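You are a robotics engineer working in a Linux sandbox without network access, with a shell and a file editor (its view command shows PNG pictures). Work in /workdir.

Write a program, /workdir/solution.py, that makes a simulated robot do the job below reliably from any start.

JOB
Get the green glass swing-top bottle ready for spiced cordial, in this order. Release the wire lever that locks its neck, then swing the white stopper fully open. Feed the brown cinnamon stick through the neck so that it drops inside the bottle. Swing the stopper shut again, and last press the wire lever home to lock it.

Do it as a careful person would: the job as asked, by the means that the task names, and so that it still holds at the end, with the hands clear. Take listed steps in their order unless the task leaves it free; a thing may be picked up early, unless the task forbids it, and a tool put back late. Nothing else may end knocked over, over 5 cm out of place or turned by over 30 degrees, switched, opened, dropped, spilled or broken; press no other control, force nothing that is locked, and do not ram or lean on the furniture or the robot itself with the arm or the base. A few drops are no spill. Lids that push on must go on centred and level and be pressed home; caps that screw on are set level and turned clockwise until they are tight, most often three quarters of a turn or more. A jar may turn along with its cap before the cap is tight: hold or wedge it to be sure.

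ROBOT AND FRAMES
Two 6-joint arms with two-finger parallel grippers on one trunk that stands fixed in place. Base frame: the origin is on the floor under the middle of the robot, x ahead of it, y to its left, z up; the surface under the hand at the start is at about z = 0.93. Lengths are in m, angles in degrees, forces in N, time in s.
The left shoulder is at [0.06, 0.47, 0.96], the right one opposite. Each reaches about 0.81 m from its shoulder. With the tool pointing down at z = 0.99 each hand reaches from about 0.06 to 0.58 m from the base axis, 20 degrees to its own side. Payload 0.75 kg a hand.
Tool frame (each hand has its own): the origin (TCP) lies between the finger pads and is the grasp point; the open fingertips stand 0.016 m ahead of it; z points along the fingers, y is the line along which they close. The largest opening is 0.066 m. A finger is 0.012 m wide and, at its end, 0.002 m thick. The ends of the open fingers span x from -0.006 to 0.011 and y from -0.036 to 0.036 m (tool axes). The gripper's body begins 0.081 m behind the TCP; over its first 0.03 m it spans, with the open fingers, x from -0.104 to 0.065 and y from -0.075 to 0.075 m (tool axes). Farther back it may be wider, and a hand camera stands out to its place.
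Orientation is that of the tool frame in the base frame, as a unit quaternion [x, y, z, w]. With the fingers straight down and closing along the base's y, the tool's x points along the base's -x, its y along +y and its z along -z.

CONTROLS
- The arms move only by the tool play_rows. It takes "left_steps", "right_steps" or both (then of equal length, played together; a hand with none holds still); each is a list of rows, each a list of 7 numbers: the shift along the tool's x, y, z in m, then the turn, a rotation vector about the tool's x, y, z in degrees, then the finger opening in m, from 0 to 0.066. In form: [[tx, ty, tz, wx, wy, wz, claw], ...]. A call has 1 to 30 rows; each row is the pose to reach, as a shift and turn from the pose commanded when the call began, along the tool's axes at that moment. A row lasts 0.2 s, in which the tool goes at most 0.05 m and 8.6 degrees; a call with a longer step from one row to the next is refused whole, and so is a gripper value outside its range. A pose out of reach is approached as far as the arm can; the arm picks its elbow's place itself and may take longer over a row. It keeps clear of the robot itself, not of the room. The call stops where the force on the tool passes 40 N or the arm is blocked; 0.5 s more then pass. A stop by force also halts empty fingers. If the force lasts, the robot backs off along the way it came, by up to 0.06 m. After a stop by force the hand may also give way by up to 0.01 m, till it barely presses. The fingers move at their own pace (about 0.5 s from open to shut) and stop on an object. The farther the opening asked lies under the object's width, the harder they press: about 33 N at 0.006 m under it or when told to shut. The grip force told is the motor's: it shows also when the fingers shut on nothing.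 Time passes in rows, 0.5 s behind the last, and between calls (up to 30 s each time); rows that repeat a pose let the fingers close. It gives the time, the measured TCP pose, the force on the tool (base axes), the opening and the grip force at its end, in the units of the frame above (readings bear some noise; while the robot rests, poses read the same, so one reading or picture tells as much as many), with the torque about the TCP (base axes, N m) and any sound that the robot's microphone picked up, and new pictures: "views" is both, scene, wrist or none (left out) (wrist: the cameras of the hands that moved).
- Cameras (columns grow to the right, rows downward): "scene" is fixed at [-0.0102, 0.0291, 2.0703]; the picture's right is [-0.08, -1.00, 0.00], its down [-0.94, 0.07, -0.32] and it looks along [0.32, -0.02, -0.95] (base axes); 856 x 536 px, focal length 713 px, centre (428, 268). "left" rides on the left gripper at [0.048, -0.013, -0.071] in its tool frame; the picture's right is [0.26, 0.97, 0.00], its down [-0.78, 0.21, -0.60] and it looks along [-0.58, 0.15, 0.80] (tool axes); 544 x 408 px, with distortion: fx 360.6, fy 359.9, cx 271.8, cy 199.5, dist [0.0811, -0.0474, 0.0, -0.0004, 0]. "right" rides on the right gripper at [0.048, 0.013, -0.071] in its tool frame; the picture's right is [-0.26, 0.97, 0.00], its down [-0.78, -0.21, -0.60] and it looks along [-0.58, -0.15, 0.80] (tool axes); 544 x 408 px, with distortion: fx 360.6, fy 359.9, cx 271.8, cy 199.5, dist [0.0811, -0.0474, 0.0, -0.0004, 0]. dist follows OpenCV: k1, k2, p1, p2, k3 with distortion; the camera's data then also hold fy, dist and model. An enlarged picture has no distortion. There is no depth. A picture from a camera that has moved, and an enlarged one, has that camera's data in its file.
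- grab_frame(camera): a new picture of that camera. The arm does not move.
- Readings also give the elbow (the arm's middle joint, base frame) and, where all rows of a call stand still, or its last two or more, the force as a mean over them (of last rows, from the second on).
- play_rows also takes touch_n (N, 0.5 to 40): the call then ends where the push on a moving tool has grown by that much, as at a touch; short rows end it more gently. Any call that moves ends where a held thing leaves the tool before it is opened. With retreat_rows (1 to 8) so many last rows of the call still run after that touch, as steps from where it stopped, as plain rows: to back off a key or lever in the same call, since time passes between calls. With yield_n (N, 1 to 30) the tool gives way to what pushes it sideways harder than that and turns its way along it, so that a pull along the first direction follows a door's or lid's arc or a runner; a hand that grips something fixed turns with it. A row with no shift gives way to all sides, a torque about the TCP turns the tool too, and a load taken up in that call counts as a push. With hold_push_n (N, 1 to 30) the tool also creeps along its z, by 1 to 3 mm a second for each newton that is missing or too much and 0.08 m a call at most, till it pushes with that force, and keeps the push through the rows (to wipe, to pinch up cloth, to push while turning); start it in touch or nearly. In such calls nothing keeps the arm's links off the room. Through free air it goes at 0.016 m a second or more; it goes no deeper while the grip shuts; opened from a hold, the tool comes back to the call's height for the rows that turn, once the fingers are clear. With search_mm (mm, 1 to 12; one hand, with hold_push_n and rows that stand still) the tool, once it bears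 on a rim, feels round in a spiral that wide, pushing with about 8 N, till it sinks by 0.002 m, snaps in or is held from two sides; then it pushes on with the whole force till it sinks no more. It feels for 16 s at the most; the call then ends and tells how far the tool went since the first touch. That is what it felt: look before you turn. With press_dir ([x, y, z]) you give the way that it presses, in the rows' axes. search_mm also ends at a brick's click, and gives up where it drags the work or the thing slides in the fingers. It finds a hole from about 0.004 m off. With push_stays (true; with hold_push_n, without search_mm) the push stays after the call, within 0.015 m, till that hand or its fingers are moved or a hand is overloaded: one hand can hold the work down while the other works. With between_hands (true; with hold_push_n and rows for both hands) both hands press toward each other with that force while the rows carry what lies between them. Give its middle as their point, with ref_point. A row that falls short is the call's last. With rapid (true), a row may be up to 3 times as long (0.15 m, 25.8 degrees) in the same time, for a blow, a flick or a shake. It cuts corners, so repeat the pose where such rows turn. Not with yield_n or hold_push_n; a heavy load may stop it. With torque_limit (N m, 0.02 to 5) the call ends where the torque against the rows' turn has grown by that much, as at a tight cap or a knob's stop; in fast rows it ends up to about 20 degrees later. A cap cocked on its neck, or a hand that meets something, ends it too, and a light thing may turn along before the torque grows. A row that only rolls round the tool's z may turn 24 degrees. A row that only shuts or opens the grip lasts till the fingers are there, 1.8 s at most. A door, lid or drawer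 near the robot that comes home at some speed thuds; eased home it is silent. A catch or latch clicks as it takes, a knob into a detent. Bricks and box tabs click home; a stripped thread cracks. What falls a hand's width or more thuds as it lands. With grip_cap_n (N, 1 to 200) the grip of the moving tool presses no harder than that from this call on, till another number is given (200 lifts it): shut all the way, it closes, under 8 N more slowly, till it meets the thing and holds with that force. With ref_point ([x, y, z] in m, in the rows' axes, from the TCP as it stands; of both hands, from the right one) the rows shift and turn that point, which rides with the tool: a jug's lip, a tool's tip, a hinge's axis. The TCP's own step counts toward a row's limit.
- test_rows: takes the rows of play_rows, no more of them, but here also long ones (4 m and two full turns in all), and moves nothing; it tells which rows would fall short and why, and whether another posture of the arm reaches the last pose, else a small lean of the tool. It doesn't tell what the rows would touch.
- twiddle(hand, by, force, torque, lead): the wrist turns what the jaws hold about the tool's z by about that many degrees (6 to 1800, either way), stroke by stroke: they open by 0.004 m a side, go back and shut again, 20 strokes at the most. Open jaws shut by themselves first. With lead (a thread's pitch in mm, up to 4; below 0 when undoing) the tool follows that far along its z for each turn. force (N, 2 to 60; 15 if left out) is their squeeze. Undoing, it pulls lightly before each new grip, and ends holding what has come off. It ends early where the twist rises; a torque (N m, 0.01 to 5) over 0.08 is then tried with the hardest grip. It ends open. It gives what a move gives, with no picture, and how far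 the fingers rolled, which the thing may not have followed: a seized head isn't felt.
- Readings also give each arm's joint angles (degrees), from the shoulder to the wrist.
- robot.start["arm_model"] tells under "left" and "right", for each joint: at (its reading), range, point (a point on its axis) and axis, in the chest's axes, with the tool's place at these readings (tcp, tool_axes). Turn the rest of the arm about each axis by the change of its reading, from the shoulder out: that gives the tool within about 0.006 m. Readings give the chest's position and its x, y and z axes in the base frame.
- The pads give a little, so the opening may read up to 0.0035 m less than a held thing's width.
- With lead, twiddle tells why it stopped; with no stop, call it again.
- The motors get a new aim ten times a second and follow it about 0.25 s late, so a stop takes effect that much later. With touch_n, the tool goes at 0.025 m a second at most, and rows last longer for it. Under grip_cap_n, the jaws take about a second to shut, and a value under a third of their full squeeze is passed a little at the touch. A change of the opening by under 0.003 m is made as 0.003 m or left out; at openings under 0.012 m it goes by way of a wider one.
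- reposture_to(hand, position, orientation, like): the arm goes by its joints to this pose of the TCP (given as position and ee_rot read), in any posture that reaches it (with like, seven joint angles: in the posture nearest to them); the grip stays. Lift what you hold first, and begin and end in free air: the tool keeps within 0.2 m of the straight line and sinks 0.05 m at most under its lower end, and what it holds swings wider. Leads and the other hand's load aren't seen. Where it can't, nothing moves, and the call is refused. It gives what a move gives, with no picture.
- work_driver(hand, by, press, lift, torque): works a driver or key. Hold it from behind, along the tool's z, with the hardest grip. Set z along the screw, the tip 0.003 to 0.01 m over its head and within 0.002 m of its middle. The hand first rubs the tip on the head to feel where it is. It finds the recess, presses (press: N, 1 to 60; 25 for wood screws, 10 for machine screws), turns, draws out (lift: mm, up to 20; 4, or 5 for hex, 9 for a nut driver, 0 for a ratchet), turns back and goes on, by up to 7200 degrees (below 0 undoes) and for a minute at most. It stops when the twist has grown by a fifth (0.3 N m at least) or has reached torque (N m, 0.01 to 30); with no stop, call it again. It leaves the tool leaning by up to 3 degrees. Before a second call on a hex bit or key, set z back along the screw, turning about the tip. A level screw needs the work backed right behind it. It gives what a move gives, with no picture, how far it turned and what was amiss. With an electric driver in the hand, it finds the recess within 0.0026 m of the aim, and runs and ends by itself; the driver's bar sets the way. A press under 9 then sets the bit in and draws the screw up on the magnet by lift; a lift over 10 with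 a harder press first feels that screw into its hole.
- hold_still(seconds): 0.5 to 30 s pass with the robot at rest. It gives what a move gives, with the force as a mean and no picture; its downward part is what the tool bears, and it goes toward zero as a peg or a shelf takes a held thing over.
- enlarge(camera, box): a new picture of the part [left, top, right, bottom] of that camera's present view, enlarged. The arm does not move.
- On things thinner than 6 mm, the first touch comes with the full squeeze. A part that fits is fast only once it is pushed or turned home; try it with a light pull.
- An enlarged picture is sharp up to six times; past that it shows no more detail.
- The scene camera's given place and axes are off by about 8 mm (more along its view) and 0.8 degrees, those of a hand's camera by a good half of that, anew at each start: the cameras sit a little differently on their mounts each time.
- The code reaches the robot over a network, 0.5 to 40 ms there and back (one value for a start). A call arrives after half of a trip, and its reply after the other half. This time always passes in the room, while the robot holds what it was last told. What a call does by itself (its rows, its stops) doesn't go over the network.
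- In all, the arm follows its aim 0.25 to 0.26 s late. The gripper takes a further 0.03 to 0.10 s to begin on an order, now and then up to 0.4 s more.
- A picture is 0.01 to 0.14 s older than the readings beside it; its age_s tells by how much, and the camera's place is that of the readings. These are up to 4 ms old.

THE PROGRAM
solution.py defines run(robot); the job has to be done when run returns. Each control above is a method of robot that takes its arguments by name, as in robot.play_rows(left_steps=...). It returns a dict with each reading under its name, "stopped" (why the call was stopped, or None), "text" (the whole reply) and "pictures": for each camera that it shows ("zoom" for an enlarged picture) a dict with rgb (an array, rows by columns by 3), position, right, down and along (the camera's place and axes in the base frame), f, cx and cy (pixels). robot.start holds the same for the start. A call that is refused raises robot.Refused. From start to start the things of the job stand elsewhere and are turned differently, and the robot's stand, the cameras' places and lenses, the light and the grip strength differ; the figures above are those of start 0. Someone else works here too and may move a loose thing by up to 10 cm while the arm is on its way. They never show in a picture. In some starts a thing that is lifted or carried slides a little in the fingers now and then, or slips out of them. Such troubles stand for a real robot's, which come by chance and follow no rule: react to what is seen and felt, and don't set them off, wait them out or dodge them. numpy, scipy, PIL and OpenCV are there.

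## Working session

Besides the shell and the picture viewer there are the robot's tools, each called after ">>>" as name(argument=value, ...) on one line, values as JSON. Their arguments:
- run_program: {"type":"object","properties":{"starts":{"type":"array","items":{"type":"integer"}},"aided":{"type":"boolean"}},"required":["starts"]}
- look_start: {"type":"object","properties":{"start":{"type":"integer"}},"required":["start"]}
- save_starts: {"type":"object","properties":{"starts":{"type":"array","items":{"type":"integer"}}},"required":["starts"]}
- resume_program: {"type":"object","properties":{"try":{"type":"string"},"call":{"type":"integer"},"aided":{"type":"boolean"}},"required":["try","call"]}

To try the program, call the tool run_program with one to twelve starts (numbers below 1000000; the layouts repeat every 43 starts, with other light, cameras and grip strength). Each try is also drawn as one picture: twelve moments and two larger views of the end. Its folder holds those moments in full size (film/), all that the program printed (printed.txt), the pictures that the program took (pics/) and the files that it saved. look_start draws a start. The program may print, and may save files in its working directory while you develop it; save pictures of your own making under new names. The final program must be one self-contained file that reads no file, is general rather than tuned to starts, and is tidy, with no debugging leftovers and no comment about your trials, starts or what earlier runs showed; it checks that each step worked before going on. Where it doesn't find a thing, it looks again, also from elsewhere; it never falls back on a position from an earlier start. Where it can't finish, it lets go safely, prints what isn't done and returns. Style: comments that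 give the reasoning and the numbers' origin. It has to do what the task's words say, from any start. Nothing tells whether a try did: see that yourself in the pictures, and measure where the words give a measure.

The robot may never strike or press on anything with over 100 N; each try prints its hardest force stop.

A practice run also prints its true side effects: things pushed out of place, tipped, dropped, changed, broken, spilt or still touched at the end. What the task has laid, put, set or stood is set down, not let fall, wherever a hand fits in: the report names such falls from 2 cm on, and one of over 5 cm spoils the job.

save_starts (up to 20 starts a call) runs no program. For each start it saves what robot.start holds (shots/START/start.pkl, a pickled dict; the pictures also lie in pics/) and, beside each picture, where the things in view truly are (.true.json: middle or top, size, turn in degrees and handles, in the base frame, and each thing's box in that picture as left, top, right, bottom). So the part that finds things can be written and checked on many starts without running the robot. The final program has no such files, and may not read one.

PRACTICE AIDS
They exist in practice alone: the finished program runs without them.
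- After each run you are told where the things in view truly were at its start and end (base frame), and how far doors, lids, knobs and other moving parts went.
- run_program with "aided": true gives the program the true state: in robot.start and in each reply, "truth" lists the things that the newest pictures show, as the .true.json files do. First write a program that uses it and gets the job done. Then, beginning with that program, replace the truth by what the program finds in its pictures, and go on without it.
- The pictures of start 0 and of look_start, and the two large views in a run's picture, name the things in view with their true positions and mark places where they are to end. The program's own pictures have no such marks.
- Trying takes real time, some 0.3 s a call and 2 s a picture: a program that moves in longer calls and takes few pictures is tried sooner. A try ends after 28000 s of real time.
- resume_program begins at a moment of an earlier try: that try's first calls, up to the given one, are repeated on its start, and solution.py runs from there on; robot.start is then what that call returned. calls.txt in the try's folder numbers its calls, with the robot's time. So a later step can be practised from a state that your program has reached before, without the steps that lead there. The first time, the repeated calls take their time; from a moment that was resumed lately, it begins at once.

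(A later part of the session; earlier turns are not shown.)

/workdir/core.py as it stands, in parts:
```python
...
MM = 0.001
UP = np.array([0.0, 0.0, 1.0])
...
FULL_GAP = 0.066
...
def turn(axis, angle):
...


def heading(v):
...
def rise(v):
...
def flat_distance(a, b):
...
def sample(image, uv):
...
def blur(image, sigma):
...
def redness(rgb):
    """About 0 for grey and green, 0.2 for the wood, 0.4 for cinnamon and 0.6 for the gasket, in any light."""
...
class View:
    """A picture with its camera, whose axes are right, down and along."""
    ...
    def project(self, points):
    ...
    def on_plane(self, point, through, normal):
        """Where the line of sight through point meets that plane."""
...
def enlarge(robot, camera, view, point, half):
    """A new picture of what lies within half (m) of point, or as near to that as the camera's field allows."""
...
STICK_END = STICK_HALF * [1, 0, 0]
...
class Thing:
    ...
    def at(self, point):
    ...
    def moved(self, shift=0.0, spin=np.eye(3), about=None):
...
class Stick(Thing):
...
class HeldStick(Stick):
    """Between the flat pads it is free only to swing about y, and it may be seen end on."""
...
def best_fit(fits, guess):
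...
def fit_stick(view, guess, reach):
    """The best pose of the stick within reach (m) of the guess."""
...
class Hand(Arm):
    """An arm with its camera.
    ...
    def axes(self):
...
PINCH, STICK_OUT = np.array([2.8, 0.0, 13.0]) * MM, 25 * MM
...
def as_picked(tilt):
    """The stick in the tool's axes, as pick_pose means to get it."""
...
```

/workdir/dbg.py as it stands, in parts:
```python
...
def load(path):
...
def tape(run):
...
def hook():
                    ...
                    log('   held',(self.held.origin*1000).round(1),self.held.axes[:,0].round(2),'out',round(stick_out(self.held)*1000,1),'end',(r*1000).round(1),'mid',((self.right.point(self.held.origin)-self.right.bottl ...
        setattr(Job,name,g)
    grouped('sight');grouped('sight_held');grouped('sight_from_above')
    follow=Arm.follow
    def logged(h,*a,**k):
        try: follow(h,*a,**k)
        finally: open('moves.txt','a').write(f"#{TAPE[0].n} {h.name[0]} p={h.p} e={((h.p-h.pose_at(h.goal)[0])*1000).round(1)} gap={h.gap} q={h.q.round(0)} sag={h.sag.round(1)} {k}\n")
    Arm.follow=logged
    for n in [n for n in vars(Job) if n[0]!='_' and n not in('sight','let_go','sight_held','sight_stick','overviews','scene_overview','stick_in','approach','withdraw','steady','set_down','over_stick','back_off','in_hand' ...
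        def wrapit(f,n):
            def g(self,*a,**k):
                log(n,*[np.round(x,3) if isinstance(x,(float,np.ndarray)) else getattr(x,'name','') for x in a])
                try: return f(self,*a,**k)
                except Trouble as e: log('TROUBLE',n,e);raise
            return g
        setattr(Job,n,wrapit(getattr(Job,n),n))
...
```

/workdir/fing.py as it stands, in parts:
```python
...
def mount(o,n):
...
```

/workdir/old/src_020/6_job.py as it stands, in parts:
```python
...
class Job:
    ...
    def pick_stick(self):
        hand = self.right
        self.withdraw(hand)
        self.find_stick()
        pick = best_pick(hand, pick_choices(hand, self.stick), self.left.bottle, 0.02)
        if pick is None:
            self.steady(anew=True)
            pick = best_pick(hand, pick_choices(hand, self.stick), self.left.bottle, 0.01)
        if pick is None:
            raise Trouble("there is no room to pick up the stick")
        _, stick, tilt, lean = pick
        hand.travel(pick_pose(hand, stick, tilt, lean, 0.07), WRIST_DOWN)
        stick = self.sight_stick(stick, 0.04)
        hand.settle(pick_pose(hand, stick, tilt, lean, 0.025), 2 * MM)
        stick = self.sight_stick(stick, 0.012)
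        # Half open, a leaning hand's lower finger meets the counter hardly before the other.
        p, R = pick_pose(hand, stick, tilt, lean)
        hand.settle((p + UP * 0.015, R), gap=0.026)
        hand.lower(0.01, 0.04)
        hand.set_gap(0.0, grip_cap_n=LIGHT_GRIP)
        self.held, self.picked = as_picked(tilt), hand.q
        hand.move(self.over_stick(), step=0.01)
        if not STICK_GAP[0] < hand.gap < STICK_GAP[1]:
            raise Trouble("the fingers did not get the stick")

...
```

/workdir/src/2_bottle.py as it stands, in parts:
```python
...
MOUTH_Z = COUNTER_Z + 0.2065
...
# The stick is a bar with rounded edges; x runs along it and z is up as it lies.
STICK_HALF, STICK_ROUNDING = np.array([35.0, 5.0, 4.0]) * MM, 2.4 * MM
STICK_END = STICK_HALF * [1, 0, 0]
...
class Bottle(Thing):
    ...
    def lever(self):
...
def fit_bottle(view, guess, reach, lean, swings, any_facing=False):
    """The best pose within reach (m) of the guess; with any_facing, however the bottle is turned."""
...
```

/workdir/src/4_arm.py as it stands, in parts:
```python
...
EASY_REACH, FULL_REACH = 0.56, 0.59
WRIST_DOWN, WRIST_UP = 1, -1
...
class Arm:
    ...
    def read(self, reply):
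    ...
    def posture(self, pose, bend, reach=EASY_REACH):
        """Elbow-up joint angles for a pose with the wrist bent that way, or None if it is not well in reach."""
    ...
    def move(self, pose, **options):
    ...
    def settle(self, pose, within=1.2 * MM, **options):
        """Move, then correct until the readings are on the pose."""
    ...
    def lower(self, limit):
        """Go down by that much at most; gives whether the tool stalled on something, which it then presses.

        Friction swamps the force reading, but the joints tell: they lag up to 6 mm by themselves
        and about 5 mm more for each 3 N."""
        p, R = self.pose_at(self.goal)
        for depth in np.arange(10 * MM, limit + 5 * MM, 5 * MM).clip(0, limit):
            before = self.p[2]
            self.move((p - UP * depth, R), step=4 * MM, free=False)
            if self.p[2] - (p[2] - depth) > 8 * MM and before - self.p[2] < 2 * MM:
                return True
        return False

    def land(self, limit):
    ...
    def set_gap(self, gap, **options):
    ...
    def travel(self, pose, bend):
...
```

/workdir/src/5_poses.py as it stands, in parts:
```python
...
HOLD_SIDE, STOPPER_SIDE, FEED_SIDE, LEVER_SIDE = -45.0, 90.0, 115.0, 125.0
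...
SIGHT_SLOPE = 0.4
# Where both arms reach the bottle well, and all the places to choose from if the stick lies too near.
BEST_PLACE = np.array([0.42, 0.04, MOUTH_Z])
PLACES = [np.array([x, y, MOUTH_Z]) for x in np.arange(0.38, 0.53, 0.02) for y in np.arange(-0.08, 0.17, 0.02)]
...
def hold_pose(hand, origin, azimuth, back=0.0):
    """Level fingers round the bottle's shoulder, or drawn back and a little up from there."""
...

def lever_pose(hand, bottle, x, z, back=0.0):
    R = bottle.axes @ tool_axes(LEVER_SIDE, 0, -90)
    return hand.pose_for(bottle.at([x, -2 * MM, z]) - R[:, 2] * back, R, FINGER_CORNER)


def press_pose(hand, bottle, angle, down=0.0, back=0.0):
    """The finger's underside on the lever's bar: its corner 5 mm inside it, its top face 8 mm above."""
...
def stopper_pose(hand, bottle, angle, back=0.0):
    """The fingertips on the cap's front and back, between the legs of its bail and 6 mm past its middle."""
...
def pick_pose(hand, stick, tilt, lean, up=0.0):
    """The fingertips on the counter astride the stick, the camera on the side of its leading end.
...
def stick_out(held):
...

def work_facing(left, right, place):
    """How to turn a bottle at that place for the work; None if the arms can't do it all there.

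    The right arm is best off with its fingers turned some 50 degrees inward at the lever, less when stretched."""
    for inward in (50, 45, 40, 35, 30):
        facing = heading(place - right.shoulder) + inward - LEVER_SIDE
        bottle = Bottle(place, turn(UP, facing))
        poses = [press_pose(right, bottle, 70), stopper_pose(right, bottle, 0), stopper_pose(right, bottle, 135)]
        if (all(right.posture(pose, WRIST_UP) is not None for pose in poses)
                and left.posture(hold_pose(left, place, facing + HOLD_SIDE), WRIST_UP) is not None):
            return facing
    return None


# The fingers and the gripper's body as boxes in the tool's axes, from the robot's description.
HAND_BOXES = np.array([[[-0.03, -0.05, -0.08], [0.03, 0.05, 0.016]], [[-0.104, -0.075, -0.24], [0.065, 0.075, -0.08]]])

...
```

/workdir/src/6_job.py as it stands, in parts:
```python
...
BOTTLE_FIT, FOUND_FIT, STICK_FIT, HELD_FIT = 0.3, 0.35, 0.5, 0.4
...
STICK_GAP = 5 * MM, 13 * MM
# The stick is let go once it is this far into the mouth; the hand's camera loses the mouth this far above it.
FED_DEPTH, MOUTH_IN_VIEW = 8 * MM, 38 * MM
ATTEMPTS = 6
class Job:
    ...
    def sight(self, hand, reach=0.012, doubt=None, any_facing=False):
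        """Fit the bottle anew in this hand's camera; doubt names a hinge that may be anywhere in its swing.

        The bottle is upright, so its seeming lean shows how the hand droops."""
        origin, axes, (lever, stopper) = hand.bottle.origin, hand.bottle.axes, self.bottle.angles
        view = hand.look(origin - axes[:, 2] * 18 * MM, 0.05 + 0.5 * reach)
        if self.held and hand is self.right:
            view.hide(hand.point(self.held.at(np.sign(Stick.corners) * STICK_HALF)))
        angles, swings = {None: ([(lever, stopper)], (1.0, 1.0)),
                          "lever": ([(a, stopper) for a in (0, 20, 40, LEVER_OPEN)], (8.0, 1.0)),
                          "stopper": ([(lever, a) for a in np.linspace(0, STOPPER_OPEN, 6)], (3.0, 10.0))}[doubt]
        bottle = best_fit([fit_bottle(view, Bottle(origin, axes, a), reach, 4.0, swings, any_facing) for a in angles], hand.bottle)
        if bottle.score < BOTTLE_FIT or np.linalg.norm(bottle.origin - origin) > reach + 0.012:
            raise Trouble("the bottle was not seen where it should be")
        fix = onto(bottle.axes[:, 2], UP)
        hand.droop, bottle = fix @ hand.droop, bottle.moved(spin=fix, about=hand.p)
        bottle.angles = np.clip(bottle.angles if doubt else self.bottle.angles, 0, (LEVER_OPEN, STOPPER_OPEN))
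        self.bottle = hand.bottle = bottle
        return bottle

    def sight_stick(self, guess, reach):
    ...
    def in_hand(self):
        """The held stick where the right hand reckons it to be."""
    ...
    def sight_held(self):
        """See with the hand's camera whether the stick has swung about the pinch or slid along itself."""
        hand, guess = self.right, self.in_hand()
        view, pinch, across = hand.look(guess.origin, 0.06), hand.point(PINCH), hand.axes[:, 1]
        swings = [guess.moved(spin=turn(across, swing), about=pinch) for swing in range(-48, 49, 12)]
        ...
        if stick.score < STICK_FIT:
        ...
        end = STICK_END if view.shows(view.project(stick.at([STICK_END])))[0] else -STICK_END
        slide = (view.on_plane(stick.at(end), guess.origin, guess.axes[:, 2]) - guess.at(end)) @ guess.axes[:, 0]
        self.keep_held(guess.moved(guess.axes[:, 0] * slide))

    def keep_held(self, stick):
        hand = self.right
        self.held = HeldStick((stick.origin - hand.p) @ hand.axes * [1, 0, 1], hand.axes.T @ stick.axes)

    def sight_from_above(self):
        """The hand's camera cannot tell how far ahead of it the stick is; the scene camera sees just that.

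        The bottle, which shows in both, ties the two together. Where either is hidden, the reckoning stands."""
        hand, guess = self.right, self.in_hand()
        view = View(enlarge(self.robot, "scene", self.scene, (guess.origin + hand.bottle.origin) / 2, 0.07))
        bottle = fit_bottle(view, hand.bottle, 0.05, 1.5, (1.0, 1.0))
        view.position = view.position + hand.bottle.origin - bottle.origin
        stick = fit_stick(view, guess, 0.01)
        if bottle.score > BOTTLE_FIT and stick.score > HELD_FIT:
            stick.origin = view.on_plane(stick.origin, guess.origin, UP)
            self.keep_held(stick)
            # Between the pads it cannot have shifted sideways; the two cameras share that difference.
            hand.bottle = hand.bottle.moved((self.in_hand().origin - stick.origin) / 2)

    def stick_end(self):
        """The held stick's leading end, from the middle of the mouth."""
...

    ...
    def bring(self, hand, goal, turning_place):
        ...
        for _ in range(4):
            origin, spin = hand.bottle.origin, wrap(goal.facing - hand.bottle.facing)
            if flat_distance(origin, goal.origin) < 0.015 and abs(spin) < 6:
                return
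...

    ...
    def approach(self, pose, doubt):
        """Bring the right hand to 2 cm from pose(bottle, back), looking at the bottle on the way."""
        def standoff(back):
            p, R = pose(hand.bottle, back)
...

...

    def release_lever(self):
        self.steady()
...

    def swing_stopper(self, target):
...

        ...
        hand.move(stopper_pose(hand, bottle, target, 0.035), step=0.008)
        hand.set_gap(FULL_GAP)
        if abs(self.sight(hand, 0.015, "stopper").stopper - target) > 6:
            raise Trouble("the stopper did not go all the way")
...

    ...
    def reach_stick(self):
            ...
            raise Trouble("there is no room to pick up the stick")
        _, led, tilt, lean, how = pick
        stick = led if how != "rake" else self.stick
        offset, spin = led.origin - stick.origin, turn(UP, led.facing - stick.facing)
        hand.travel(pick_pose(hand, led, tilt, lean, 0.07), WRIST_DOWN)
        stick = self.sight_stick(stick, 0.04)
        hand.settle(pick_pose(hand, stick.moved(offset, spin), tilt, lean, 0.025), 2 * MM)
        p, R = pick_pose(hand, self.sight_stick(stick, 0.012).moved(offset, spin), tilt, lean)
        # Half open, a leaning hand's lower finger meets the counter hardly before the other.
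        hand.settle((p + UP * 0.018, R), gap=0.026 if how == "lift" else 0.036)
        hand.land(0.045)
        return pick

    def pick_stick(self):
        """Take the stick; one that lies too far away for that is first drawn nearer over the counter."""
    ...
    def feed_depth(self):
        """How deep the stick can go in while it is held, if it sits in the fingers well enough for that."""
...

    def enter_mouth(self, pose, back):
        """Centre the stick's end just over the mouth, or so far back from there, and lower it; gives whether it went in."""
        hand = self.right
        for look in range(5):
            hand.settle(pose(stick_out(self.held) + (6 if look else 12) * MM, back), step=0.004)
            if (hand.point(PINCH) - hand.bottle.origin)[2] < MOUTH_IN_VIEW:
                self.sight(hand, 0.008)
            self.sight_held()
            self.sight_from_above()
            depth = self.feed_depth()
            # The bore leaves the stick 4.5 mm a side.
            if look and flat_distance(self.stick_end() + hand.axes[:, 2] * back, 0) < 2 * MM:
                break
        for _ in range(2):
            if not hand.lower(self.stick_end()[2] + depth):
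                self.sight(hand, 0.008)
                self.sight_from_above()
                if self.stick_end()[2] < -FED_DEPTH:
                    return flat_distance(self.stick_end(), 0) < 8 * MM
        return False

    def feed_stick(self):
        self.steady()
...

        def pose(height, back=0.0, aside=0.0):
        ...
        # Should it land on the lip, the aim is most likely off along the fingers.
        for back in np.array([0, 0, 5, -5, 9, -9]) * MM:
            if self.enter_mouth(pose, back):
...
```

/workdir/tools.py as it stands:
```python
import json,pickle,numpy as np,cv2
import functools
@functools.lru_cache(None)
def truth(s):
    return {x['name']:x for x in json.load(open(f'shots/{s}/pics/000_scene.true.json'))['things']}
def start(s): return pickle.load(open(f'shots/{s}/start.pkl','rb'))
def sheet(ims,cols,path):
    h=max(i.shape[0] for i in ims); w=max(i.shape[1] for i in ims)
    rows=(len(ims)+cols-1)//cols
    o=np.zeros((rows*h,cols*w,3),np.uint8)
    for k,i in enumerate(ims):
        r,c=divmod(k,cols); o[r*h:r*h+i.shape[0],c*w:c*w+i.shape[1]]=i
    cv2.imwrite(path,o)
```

View /workdir/tmp/a.png

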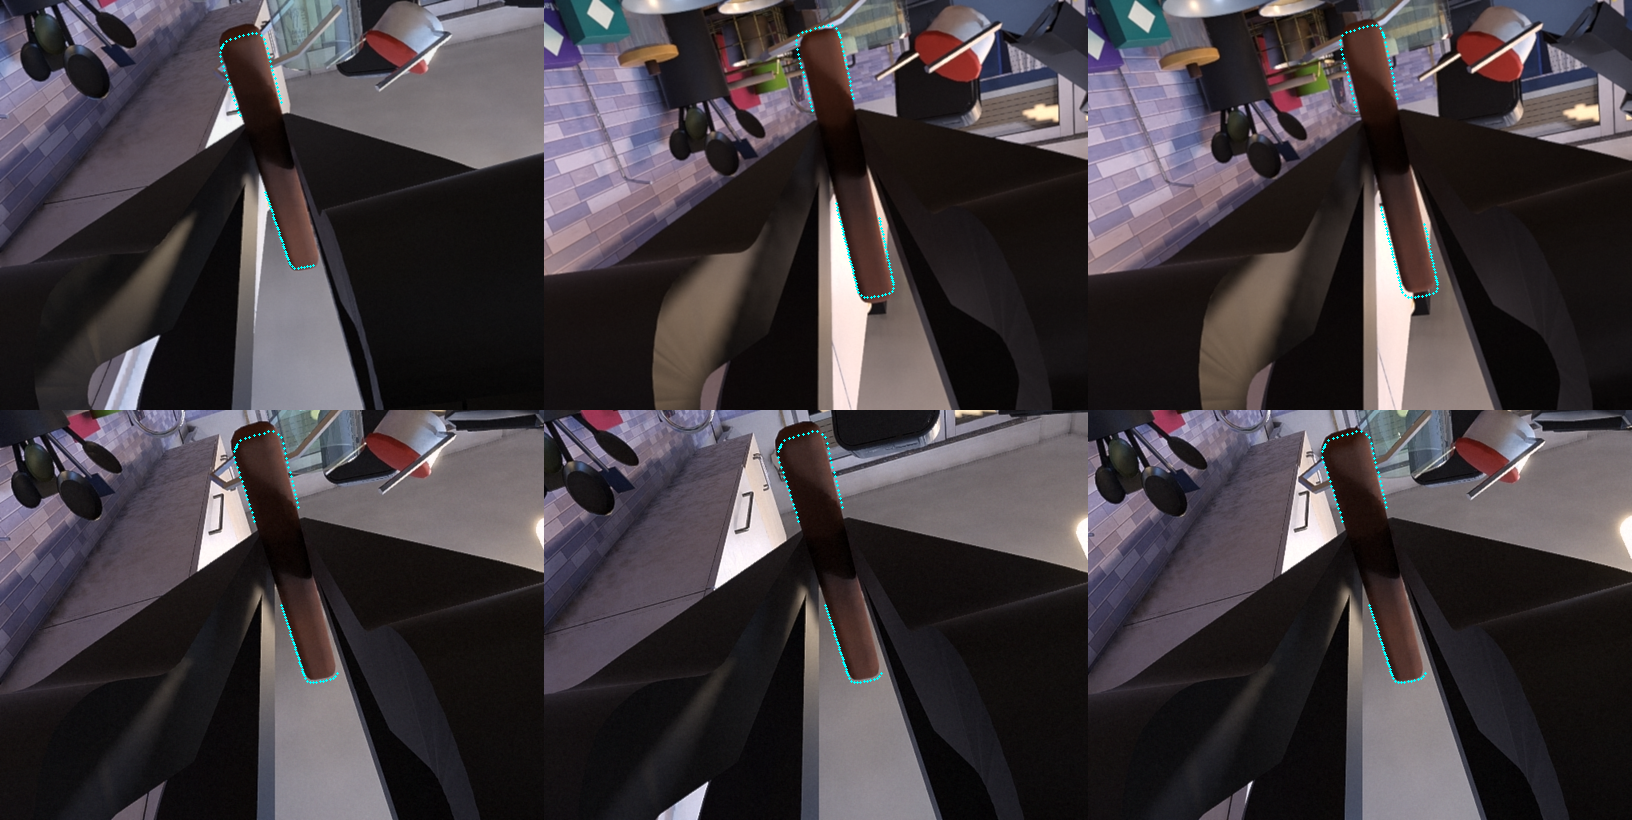

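```bash
cd /workdir; cat > t10.py <<'EOF'
from dbg import *
H={}
def data(run,n,sw):
    v,g,(a,k),t,f=pickle.load(open(f'runs/{run}/look{n:02d}.pkl','rb'))
    if run not in H: H[run]=Hand(type('Rb',(),{'start':tape(run)[0]}),'right')
    A=v.axes@H[run].mount[1].T;p=v.position-A@H[run].mount[0];h=as_picked(np.degrees(np.arcsin(sw)))
    return v,p,A,HeldStick(p+A@h.origin,A@h.axes),sw
D=[data(*x) for x in (('021_start3',29,0.087),('021_start23',28,0.31),('021_start23',36,0.31),('021_start17',49,0),('021_start17',59,0))]
v,w,p,A,gap,b,held,T=pickle.load(open(f'runs/019_start0/both_hover2.pkl','rb'));h=as_picked(0);D.append((w,p,A,HeldStick(p+A@h.origin,A@h.axes),0))
Ly=[pickle.load(open(f'runs/{r}/look{n:02d}.pkl','rb')) for r,n in (('021_start3',25),('021_start3',23),('021_start23',24),('021_start17',45),('021_start17',43))]
for hw,hz,r in ((5,4,2.4),(4.6,4,2.4),(4.6,4,3.2),(4.3,4,2.4),(4.3,3.6,3),(5,4,3.8)):
    core.STICK_ROUNDING=r*MM;Stick.corners=np.sign(Stick.corners)*(np.array([35,hw,hz])-r)*MM
    o=[]
    for v,p,A,g0,sw in D:
        b=best_fit([fit_stick(v,g0.moved(spin=turn(A[:,1],s),about=p+A@PINCH),0.02) for s in (-24,-12,0,12,24)],g0)
        e=[(v.on_plane(b.at(STICK_END*k),g0.origin,g0.axes[:,2])-g0.at(STICK_END*k))@g0.axes[:,0]*1000 for k in (1,-1)]
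        o.append(f"dz{((b.origin-g0.origin)@A*1000)[2]:.0f} s{np.degrees((A.T@b.axes[:,0])[2]-sw):.0f} e{e[1]-e[0]:.0f} {b.score:.2f}")
    print(hw,hz,r,' | '.join(o),'lying',[round(float(fit_stick(v,g,0.012).score),2) for v,g,_,_,_ in Ly])
EOF
python t10.py
```

```text
5 4 2.4 dz5 s7 e0 0.83 | dz9 s2 e6 0.75 | dz16 s2 e10 0.74 | dz5 s9 e-1 0.83 | dz3 s4 e-0 0.83 | dz10 s-0 e8 0.79 lying [0.68, 0.78, 0.74, 0.67, 0.67]
4.6 4 2.4 dz3 s3 e0 0.85 | dz1 s4 e-1 0.82 | dz4 s8 e1 0.80 | dz-0 s1 e-1 0.84 | dz0 s1 e-0 0.83 | dz2 s1 e1 0.79 lying [0.68, 0.77, 0.73, 0.66, 0.66]
4.6 4 3.2 dz1 s2 e-1 0.85 | dz0 s7 e-2 0.82 | dz2 s4 e0 0.80 | dz-1 s1 e-2 0.84 | dz-1 s-0 e-1 0.83 | dz-0 s-0 e-0 0.78 lying [0.67, 0.72, 0.71, 0.66, 0.65]
4.3 4 2.4 dz-2 s-4 e1 0.85 | dz-1 s1 e-1 0.82 | dz2 s1 e1 0.81 | dz-2 s-2 e-1 0.83 | dz-4 s-5 e0 0.82 | dz-1 s-3 e1 0.78 lying [0.66, 0.71, 0.69, 0.64, 0.64]
4.3 3.6 3 dz-4 s-5 e-0 0.84 | dz-4 s-3 e-2 0.82 | dz-1 s-1 e-0 0.80 | dz-5 s-3 e-2 0.82 | dz-5 s-4 e-1 0.82 | dz-4 s-3 e-1 0.77 lying [0.65, 0.64, 0.67, 0.62, 0.58]
5 4 3.8 dz3 s6 e-1 0.84 | dz7 s2 e5 0.75 | dz13 s2 e8 0.73 | dz2 s7 e-3 0.84 | dz1 s4 e-2 0.83 | dz5 s-4 e7 0.77 lying [0.68, 0.77, 0.74, 0.67, 0.67]
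```

```bash
cd /workdir; cat > t11.py <<'EOF'
from dbg import *
H={}
def data(run,n,sw):
    v,g,(a,k),t,f=pickle.load(open(f'runs/{run}/look{n:02d}.pkl','rb'))
    if run not in H: H[run]=Hand(type('Rb',(),{'start':tape(run)[0]}),'right')
    A=v.axes@H[run].mount[1].T;p=v.position-A@H[run].mount[0];h=as_picked(np.degrees(np.arcsin(sw)))
    return v,p,A,HeldStick(p+A@h.origin,A@h.axes),sw
D=[data(*x) for x in (('021_start3',58,0.087),('021_start3',29,0.087),('021_start23',28,0.31),('021_start17',49,0),('021_start17',50,0))]
for tag in ('hover2','in'):
  v,w,p,A,gap,b,held,T=pickle.load(open(f'runs/019_start0/both_{tag}.pkl','rb'));h=as_picked(0);D.append((w,p,A,HeldStick(p+A@h.origin,A@h.axes),0))
for v,p,A,g,_ in D:
    uv=v.project(g.at(np.arange(34,10,-2)[:,None]*np.array([MM,0,0])));rgb=blur(v.rgb,2)
    print(sample(redness(rgb),uv).round(2),sample(rgb[...,0],uv).round()[::2])
EOF
python t11.py
```

```text
[0.29 0.26 0.27 0.3  0.33 0.33 0.32 0.32 0.32 0.32 0.32 0.31] [91. 79. 49. 45. 36. 29.]
[0.3  0.28 0.29 0.32 0.34 0.34 0.32 0.31 0.31 0.32 0.31 0.29] [71. 59. 42. 36. 29. 23.]
[0.41 0.34 0.34 0.35 0.36 0.4  0.4  0.41 0.4  0.39 0.39 0.38] [63. 84. 71. 51. 46. 37.]
[0.29 0.27 0.28 0.28 0.29 0.32 0.34 0.35 0.34 0.33 0.33 0.31] [58. 63. 50. 26. 25. 21.]
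[0.27 0.27 0.27 0.27 0.28 0.32 0.33 0.33 0.32 0.33 0.33 0.31] [54. 58. 45. 28. 26. 22.]
[0.36 0.22 0.21 0.22 0.22 0.23 0.27 0.28 0.28 0.28 0.27 0.26] [41. 58. 57. 30. 26. 24.]
[-0.17 -0.16 -0.15 -0.15 -0.13  0.17  0.27  0.28  0.29  0.28  0.27  0.26] [64. 73. 72. 31. 28. 23.]
```

```bash
cd /workdir; python - <<'EOF'
def edit(p,*pairs):
    s=open(p).read()
    for a,b in pairs:
        if isinstance(a,tuple):
            i=s.index(a[0]);j=s.index(a[1],i);s=s[:i]+b+s[j:]
        else:
            assert a in s,a
            s=s.replace(a,b)
    open(p,'w').write(s)
open('ed.py','w').write('''def edit(p,*pairs):
    s=open(p).read()
    for a,b in pairs:
        if isinstance(a,tuple):
            i=s.index(a[0]);j=s.index(a[1],i);s=s[:i]+b+s[j:]
        else:
            assert a in s,a
            s=s.replace(a,b)
    open(p,'w').write(s)
''')
edit('src/2_bottle.py',("np.array([35.0, 5.0, 4.0]) * MM, 2.4 * MM","np.array([35.0, 4.5, 4.0]) * MM, 2.6 * MM"))
edit('src/4_arm.py',("np.arange(10 * MM, limit + 5 * MM, 5 * MM).clip(0, limit)","np.r_[np.arange(10 * MM, limit, 5 * MM), limit]"))
edit('src/5_poses.py',("BEST_PLACE = np.array([0.42, 0.04, MOUTH_Z])","BEST_PLACE = np.array([0.40, 0.02, MOUTH_Z])"),
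(('def work_facing(','# The fingers and the gripper'),'''def work_facing(left, right, place):
    """How to turn a bottle at that place for the work; None if the arms can't do it all there.

    Turned too far one way, the lever is out of reach; the other way, the wrist cannot roll the stopper open.
    The right hand is midway with its fingers some 42 degrees inward at the lever. The bottle may end 8 off."""
    for inward in (42, 38, 34, 30):
        facing = heading(place - right.shoulder) + inward - LEVER_SIDE
        less, more = (Bottle(place, turn(UP, facing + error)) for error in (-8, 8))
        poses = [press_pose(right, more, 70), stopper_pose(right, less, 0), stopper_pose(right, less, 135)]
        if (all(right.posture(pose, WRIST_UP, EASY_REACH + 0.015) is not None for pose in poses)
                and left.posture(hold_pose(left, place, facing + HOLD_SIDE), WRIST_UP) is not None):
            return facing
    return None


'''))
edit('src/6_job.py',
("        bottle = best_fit([fit_bottle(view, Bottle(origin, axes, a), reach, 4.0, swings, any_facing) for a in angles], hand.bottle)\n",
 "        # Only a first look, after the arm has changed its posture, finds it much more out of true than the last.\n        lean = 4.0 if reach > 0.035 else 2.0\n        bottle = best_fit([fit_bottle(view, Bottle(origin, axes, a), reach, lean, swings, any_facing) for a in angles], hand.bottle)\n"),
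("< 0.015 and abs(spin) < 6:","< 0.018 and abs(spin) < 7:"),
("        hand.set_gap(FULL_GAP)\n        if abs(self.sight(hand, 0.015, \"stopper\").stopper - target) > 6:",
 "        hand.move(standoff(stopper_pose(hand, bottle, target, 0.06), 0.06), gap=FULL_GAP)\n        if abs(self.sight(hand, 0.02, \"stopper\").stopper - target) > 6:"),
(("        def standoff(back):","    def release_lever("),'''        hand = self.right
        if hand.q[5] > 0:
            # The two arms' ideas of one place differ by up to 4 cm.
            hand.travel(standoff(pose(hand.bottle, 0.11), 0.11), WRIST_UP)
            self.sight(hand, 0.05, doubt)
        hand.settle(standoff(pose(hand.bottle, 0.06), 0.06), 3 * MM)
        self.sight(hand, 0.025, doubt)
        hand.settle(pose(hand.bottle, 0.022))
        self.sight(hand, 0.015)

'''),
(("        slide = (view.on_plane(stick.at(end)","    def stick_end("),'''        slide = (view.on_plane(stick.at(end), guess.origin, guess.axes[:, 2]) - guess.at(end)) @ guess.axes[:, 0]
        self.held = HeldStick((guess.at([slide, 0, 0]) - hand.p) @ hand.axes * [1, 0, 1], hand.axes.T @ guess.axes)

    def sight_from_above(self):
        """Over the mouth, the hand's camera has lost sight of it; but the scene camera shows it and the stick.

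        That one is unsure of their heights, which the hand knows. Where either is hidden, the reckoning stands."""
        hand, guess = self.right, self.in_hand()
        view = View(enlarge(self.robot, "scene", self.scene, (guess.origin + hand.bottle.origin) / 2, 0.07))
        bottle = fit_bottle(view, hand.bottle, 0.05, 1.5, (1.0, 1.0))
        view.position = view.position + hand.bottle.origin - bottle.origin
        stick = fit_stick(view, guess, 0.015)
        if bottle.score > BOTTLE_FIT and stick.score > HELD_FIT:
            end = guess.at(STICK_END)
            hand.bottle = hand.bottle.moved(end - view.on_plane(stick.at(STICK_END), end, UP))

    def stick_behind_glass(self):
        """Whether the stick, just below the lip, has lost its red (0.2 to 0.4) to the green glass (-0.15)."""
        points = self.in_hand().at(STICK_END + np.outer(self.stick_end()[2] + np.arange(1, 7) * MM, [1, 0, 0]))
        view = self.right.look(points[0], 0.03)
        return sample(redness(blur(view.rgb, 2)), view.project(points)).mean() < 0.05

'''),
('''        _, led, tilt, lean, how = pick
        stick = led if how != "rake" else self.stick
        offset, spin = led.origin - stick.origin, turn(UP, led.facing - stick.facing)
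''','''        _, led, tilt, lean, how = pick
        stick = led if how != "rake" else self.stick
        offset, spin = led.origin - stick.origin, turn(UP, led.facing - stick.facing)
'''),
('''        p, R = pick_pose(hand, self.sight_stick(stick, 0.012).moved(offset, spin), tilt, lean)
''','''        stick = self.sight_stick(stick, 0.012)
        p, R = pick_pose(hand, stick.moved(offset, spin), tilt, lean)
'''),
('''        hand.land(0.045)
        return pick
''','''        hand.land(0.045)
        # The stick lies level, so its seeming slope is a tilt of the hand that the readings miss.
        return pick._replace(tilt=tilt - rise(stick.axes[:, 0]))
'''),
(("    def enter_mouth(","    def feed_stick("),'''    def enter_mouth(self, pose, back):
        """Centre the stick's end just over the mouth, or so far back from there, and lower it; gives whether it went in."""
        hand = self.right
        for look in range(4):
            hand.settle(pose(stick_out(self.held) + (6 if look else 12) * MM, back), step=0.004)
            if look < 2:
                self.sight_held()
            self.sight_from_above()
            depth = self.feed_depth()
            # The bore leaves the stick 5 mm a side.
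            if look and flat_distance(self.stick_end() + hand.axes[:, 2] * back, 0) < 2.5 * MM:
                break
        for _ in range(2):
            if hand.lower(self.stick_end()[2] + depth):
                break
            self.sight(hand)
            if self.stick_end()[2] < -FED_DEPTH:
                return flat_distance(self.stick_end(), 0) < 12 * MM and self.stick_behind_glass()
        return False

'''),
("np.array([0, 0, 5, -5, 9, -9]) * MM","np.array([0, -6, 6, 0, -12, 12]) * MM"),
("# The stick is let go once it is this far into the mouth; the hand's camera loses the mouth this far above it.\nFED_DEPTH, MOUTH_IN_VIEW = 8 * MM, 38 * MM","# The stick is let go once it is this far into the mouth.\nFED_DEPTH = 8 * MM"),
)
edit('src/5_poses.py',("def lever_pose(",'''def standoff(pose, back):
    """Shift a pose that lies so far back from its aim; within 2 cm there is no room for that."""
    return pose[0] + pose[1][:, 0] * SIGHT_SLOPE * (back - 0.02), pose[1]


def lever_pose('''))
edit('dbg.py',("'feed_depth',","'feed_depth','stick_behind_glass',"))
EOF
sh build.sh; python t3.py | cut -c1-150
```

```text
0 [0.4  0.02] -28 lift 0 0 J7 -97.0 side 115.0 J6 72.0 clr 0.074 0.099 0.071 z 0.997 1.018 [-77, -33, -23, -77] mill 0.10 0s
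1 [0.4  0.02] -28 drag -30 0 J7 -56.0 side 115.0 J6 72.0 clr 0.125 0.168 0.092 z 1.000 1.016 [-77, -33, -23, -77]  0s
2 [0.4  0.02] -28 lift 0 0 J7 -134.0 side 115.0 J6 72.0 clr 0.158 0.174 0.096 z 0.998 1.007 [-77, -33, -23, -77] mill 0.04 0s
3 [0.4  0.02] -28 drag -20 0 J7 -11.0 side 115.0 J6 72.0 clr 0.161 0.161 0.088 z 0.996 1.002 [-77, -33, -23, -77]  0s
4 [0.4  0.02] -28 lift 0 0 J7 -25.0 side 115.0 J6 72.0 clr 0.041 0.069 0.041 z 0.997 1.003 [-77, -33, -23, -77] mill 0.05 0s
5 [0.4  0.02] -28 lift 0 0 J7 -79.0 side 115.0 J6 72.0 clr 0.041 0.053 0.041 z 0.997 1.022 [-77, -33, -23, -77]  0s
6 [0.4  0.02] -28 lift 0 0 J7 -148.0 side 115.0 J6 72.0 clr 0.038 0.038 0.038 z 0.999 1.004 [-77, -33, -23, -77]  0s
7 [0.4  0.02] -28 drag -30 0 J7 -8.0 side 115.0 J6 72.0 clr 0.146 0.146 0.081 z 0.989 0.994 [-77, -33, -23, -77]  0s
8 [0.4  0.06] -30 lift 0 0 J7 -43.0 side 115.0 J6 65.0 clr 0.031 0.059 0.031 z 0.997 1.013 [-71, -30, -20, -70] mill 0.12 0s
9 [0.4  0.02] -28 lift 0 0 J7 -87.0 side 115.0 J6 72.0 clr 0.245 0.221 0.107 z 0.997 1.022 [-77, -33, -23, -77] mill 0.06 0s
10 [0.4  0.02] -28 rake -25 0 J7 -8.0 side 115.0 J6 72.0 clr 0.132 0.132 0.078 z 0.992 0.998 [-77, -33, -23, -77]  0s
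11 [0.4  0.02] -28 lift 0 0 J7 -45.0 side 115.0 J6 72.0 clr 0.099 0.131 0.084 z 0.997 1.009 [-77, -33, -23, -77] mill 0.05 0s
12 [0.4  0.02] -28 lift 0 0 J7 -23.0 side 115.0 J6 72.0 clr 0.044 0.072 0.044 z 0.997 1.003 [-77, -33, -23, -77]  0s
13 [0.4  0.02] -28 lift 0 0 J7 -45.0 side 115.0 J6 72.0 clr 0.081 0.102 0.076 z 1.000 1.017 [-77, -33, -23, -77] mill 0.08 0s
14 [0.44 0.08] -40 lift 0 0 J7 -77.0 side 115.0 J6 52.0 clr 0.054 0.053 0.054 z 1.000 1.026 [-60, -29, -21, -59] mill 0.10 0s
15 [0.4  0.02] -28 lift 0 0 J7 11.0 side 115.0 J6 72.0 clr 0.140 0.140 0.084 z 1.000 1.004 [-77, -33, -23, -77]  0s
16 [0.38 0.12] -33 lift -12 6 J7 -46.0 side 115.0 J6 68.0 clr 0.053 0.092 0.045 z 0.990 0.962 [-59, -29, -21, -58]  0s
17 [0.4  0.02] -28 lift 0 0 J7 -22.0 side 115.0 J6 72.0 clr 0.108 0.120 0.085 z 0.997 1.005 [-77, -33, -23, -77]  0s
18 [0.38 0.06] -24 lift -6 0 J7 -11.0 side 115.0 J6 75.0 clr 0.057 0.058 0.028 z 0.993 0.986 [-76, -33, -23, -75] mill 0.17 0s
19 [0.44 0.08] -40 lift 0 0 J7 7.0 side 115.0 J6 52.0 clr 0.039 0.066 0.039 z 1.000 1.007 [-60, -29, -21, -59]  0s
20 [0.4  0.02] -28 lift 0 0 J7 -83.0 side 115.0 J6 72.0 clr 0.035 0.042 0.035 z 0.997 1.024 [-77, -33, -23, -77] mill 0.13 0s
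21 [0.4  0.02] -28 lift 0 0 J7 -31.0 side 115.0 J6 72.0 clr 0.122 0.145 0.096 z 0.997 1.005 [-77, -33, -23, -77] mill 0.16 0s
22 [0.38 0.08] -27 lift -12 0 J7 38.0 side 115.0 J6 76.0 clr 0.027 0.035 0.007 z 0.972 0.953 [-70, -30, -20, -70] mill 0.15 0s
23 [0.38 0.12] -33 lift -12 0 J7 -11.0 side 115.0 J6 68.0 clr 0.049 0.066 0.036 z 0.988 0.962 [-59, -29, -21, -58] mill 0.16 0s
24 [0.38 0.02] -26 lift 0 0 J7 -3.0 side 115.0 J6 73.0 clr 0.033 0.033 0.008 z 1.000 1.007 [-78, -33, -24, -78]  0s
25 [0.38 0.02] -26 lift 0 0 J7 -92.0 side 115.0 J6 73.0 clr 0.032 0.059 0.032 z 0.998 1.021 [-78, -33, -24, -78]  0s
26 [0.38 0.1 ] -34 rake -35 0 J7 -1.0 side 115.0 J6 53.0 clr 0.060 0.076 0.037 z 0.990 0.996 [-61, -30, -22, -60] mill 0.18 0s
27 [0.38 0.06] -24 lift 0 0 J7 7.0 side 115.0 J6 70.0 clr 0.038 0.038 0.010 z 1.000 1.005 [-76, -33, -23, -75] mill 0.12 0s
28 [0.4  0.02] -28 lift -6 0 J7 -0.0 side 115.0 J6 77.0 clr 0.167 0.167 0.084 z 0.991 0.982 [-77, -33, -23, -77]  0s
29 [0.4  0.02] -28 lift 0 0 J7 -19.0 side 115.0 J6 72.0 clr 0.087 0.111 0.084 z 0.997 1.002 [-77, -33, -23, -77]  0s
30 [0.4  0.02] -28 lift 0 0 J7 -120.0 side 115.0 J6 72.0 clr 0.089 0.102 0.074 z 0.997 1.010 [-77, -33, -23, -77] mill 0.14 0s
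31 [0.4  0.06] -30 rake -40 0 J7 54.0 side 115.0 J6 65.0 clr 0.059 0.055 0.055 z 0.951 0.972 [-71, -30, -20, -70]  0s
32 [0.38 0.1 ] -34 lift 0 0 J7 16.0 side 115.0 J6 53.0 clr 0.031 0.037 0.011 z 1.002 1.012 [-61, -30, -22, -60] mill 0.19 0s
33 [0.4  0.02] -28 lift 0 0 J7 29.0 side 115.0 J6 72.0 clr 0.060 0.066 0.046 z 0.997 0.996 [-77, -33, -23, -77] mill 0.11 0s
34 [0.4  0.02] -28 lift 0 0 J7 -106.0 side 115.0 J6 72.0 clr 0.122 0.146 0.085 z 0.997 1.017 [-77, -33, -23, -77] mill 0.13 0s
35 [0.4  0.02] -28 lift 0 0 J7 -119.0 side 115.0 J6 72.0 clr 0.113 0.100 0.076 z 0.997 1.011 [-77, -33, -23, -77]  0s
36 [0.44 0.06] -41 lift 0 0 J7 -94.0 side 115.0 J6 54.0 clr 0.032 0.032 0.032 z 1.001 1.021 [-61, -30, -22, -60]  0s
37 [0.4  0.02] -28 drag -20 0 J7 -16.0 side 115.0 J6 72.0 clr 0.252 0.222 0.102 z 0.998 1.005 [-77, -33, -23, -77]  0s
38 [0.4 0.1] -36 lift -6 0 J7 -16.0 side 115.0 J6 60.0 clr 0.042 0.065 0.040 z 0.996 0.996 [-60, -29, -22, -59]  0s
39 [0.4  0.02] -28 lift 0 0 J7 -48.0 side 115.0 J6 72.0 clr 0.057 0.086 0.057 z 0.997 1.010 [-77, -33, -23, -77] mill 0.24 0s
40 [0.38 0.1 ] -34 lift -6 0 J7 -28.0 side 115.0 J6 61.0 clr 0.052 0.077 0.047 z 0.998 0.999 [-61, -30, -22, -60] mill 0.23 0s
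41 [0.4  0.02] -28 rake -25 0 J7 -7.0 side 115.0 J6 72.0 clr 0.118 0.118 0.075 z 0.992 0.997 [-77, -33, -23, -77]  0s
42 [0.42 0.04] -28 lift 0 0 J7 -13.0 side 115.0 J6 69.0 clr 0.038 0.066 0.038 z 0.997 1.002 [-75, -32, -23, -75] mill 0.04 0s
```

```bash
cd /workdir && ls && cat solution.py && wc -l src/*.py core.py && ls runs | tail -20
```

```text
__pycache__
build.sh
bundle.py
core.py
dbg.py
ed.py
fing.py
fing2.py
lib.py
old
pics
runs
shots
solution.py
src
start0
t1.py
t10.py
t11.py
t2.py
t3.py
t4.py
t5.py
t6.py
t7.py
t8.py
t9.py
tmp
tools.py
tune.py
import sys
sys.path.insert(0,'/workdir')
from dbg import *
def run(robot):
    robot=Tape(robot);hook()
    core.run(robot)
   235 src/1_base.py
   283 src/2_bottle.py
    58 src/3_search.py
   258 src/4_arm.py
   212 src/5_poses.py
   552 src/6_job.py
  1598 core.py
  3196 total
007_start9
008_start16
009_start16
010_start16
011_start23
012_start23
013_start23
014_start23
015_start23
016_start23
017_start0
018_start0
019_start0
020_start1
020_start17
020_start23
020_start7
021_start17
021_start23
021_start3
```

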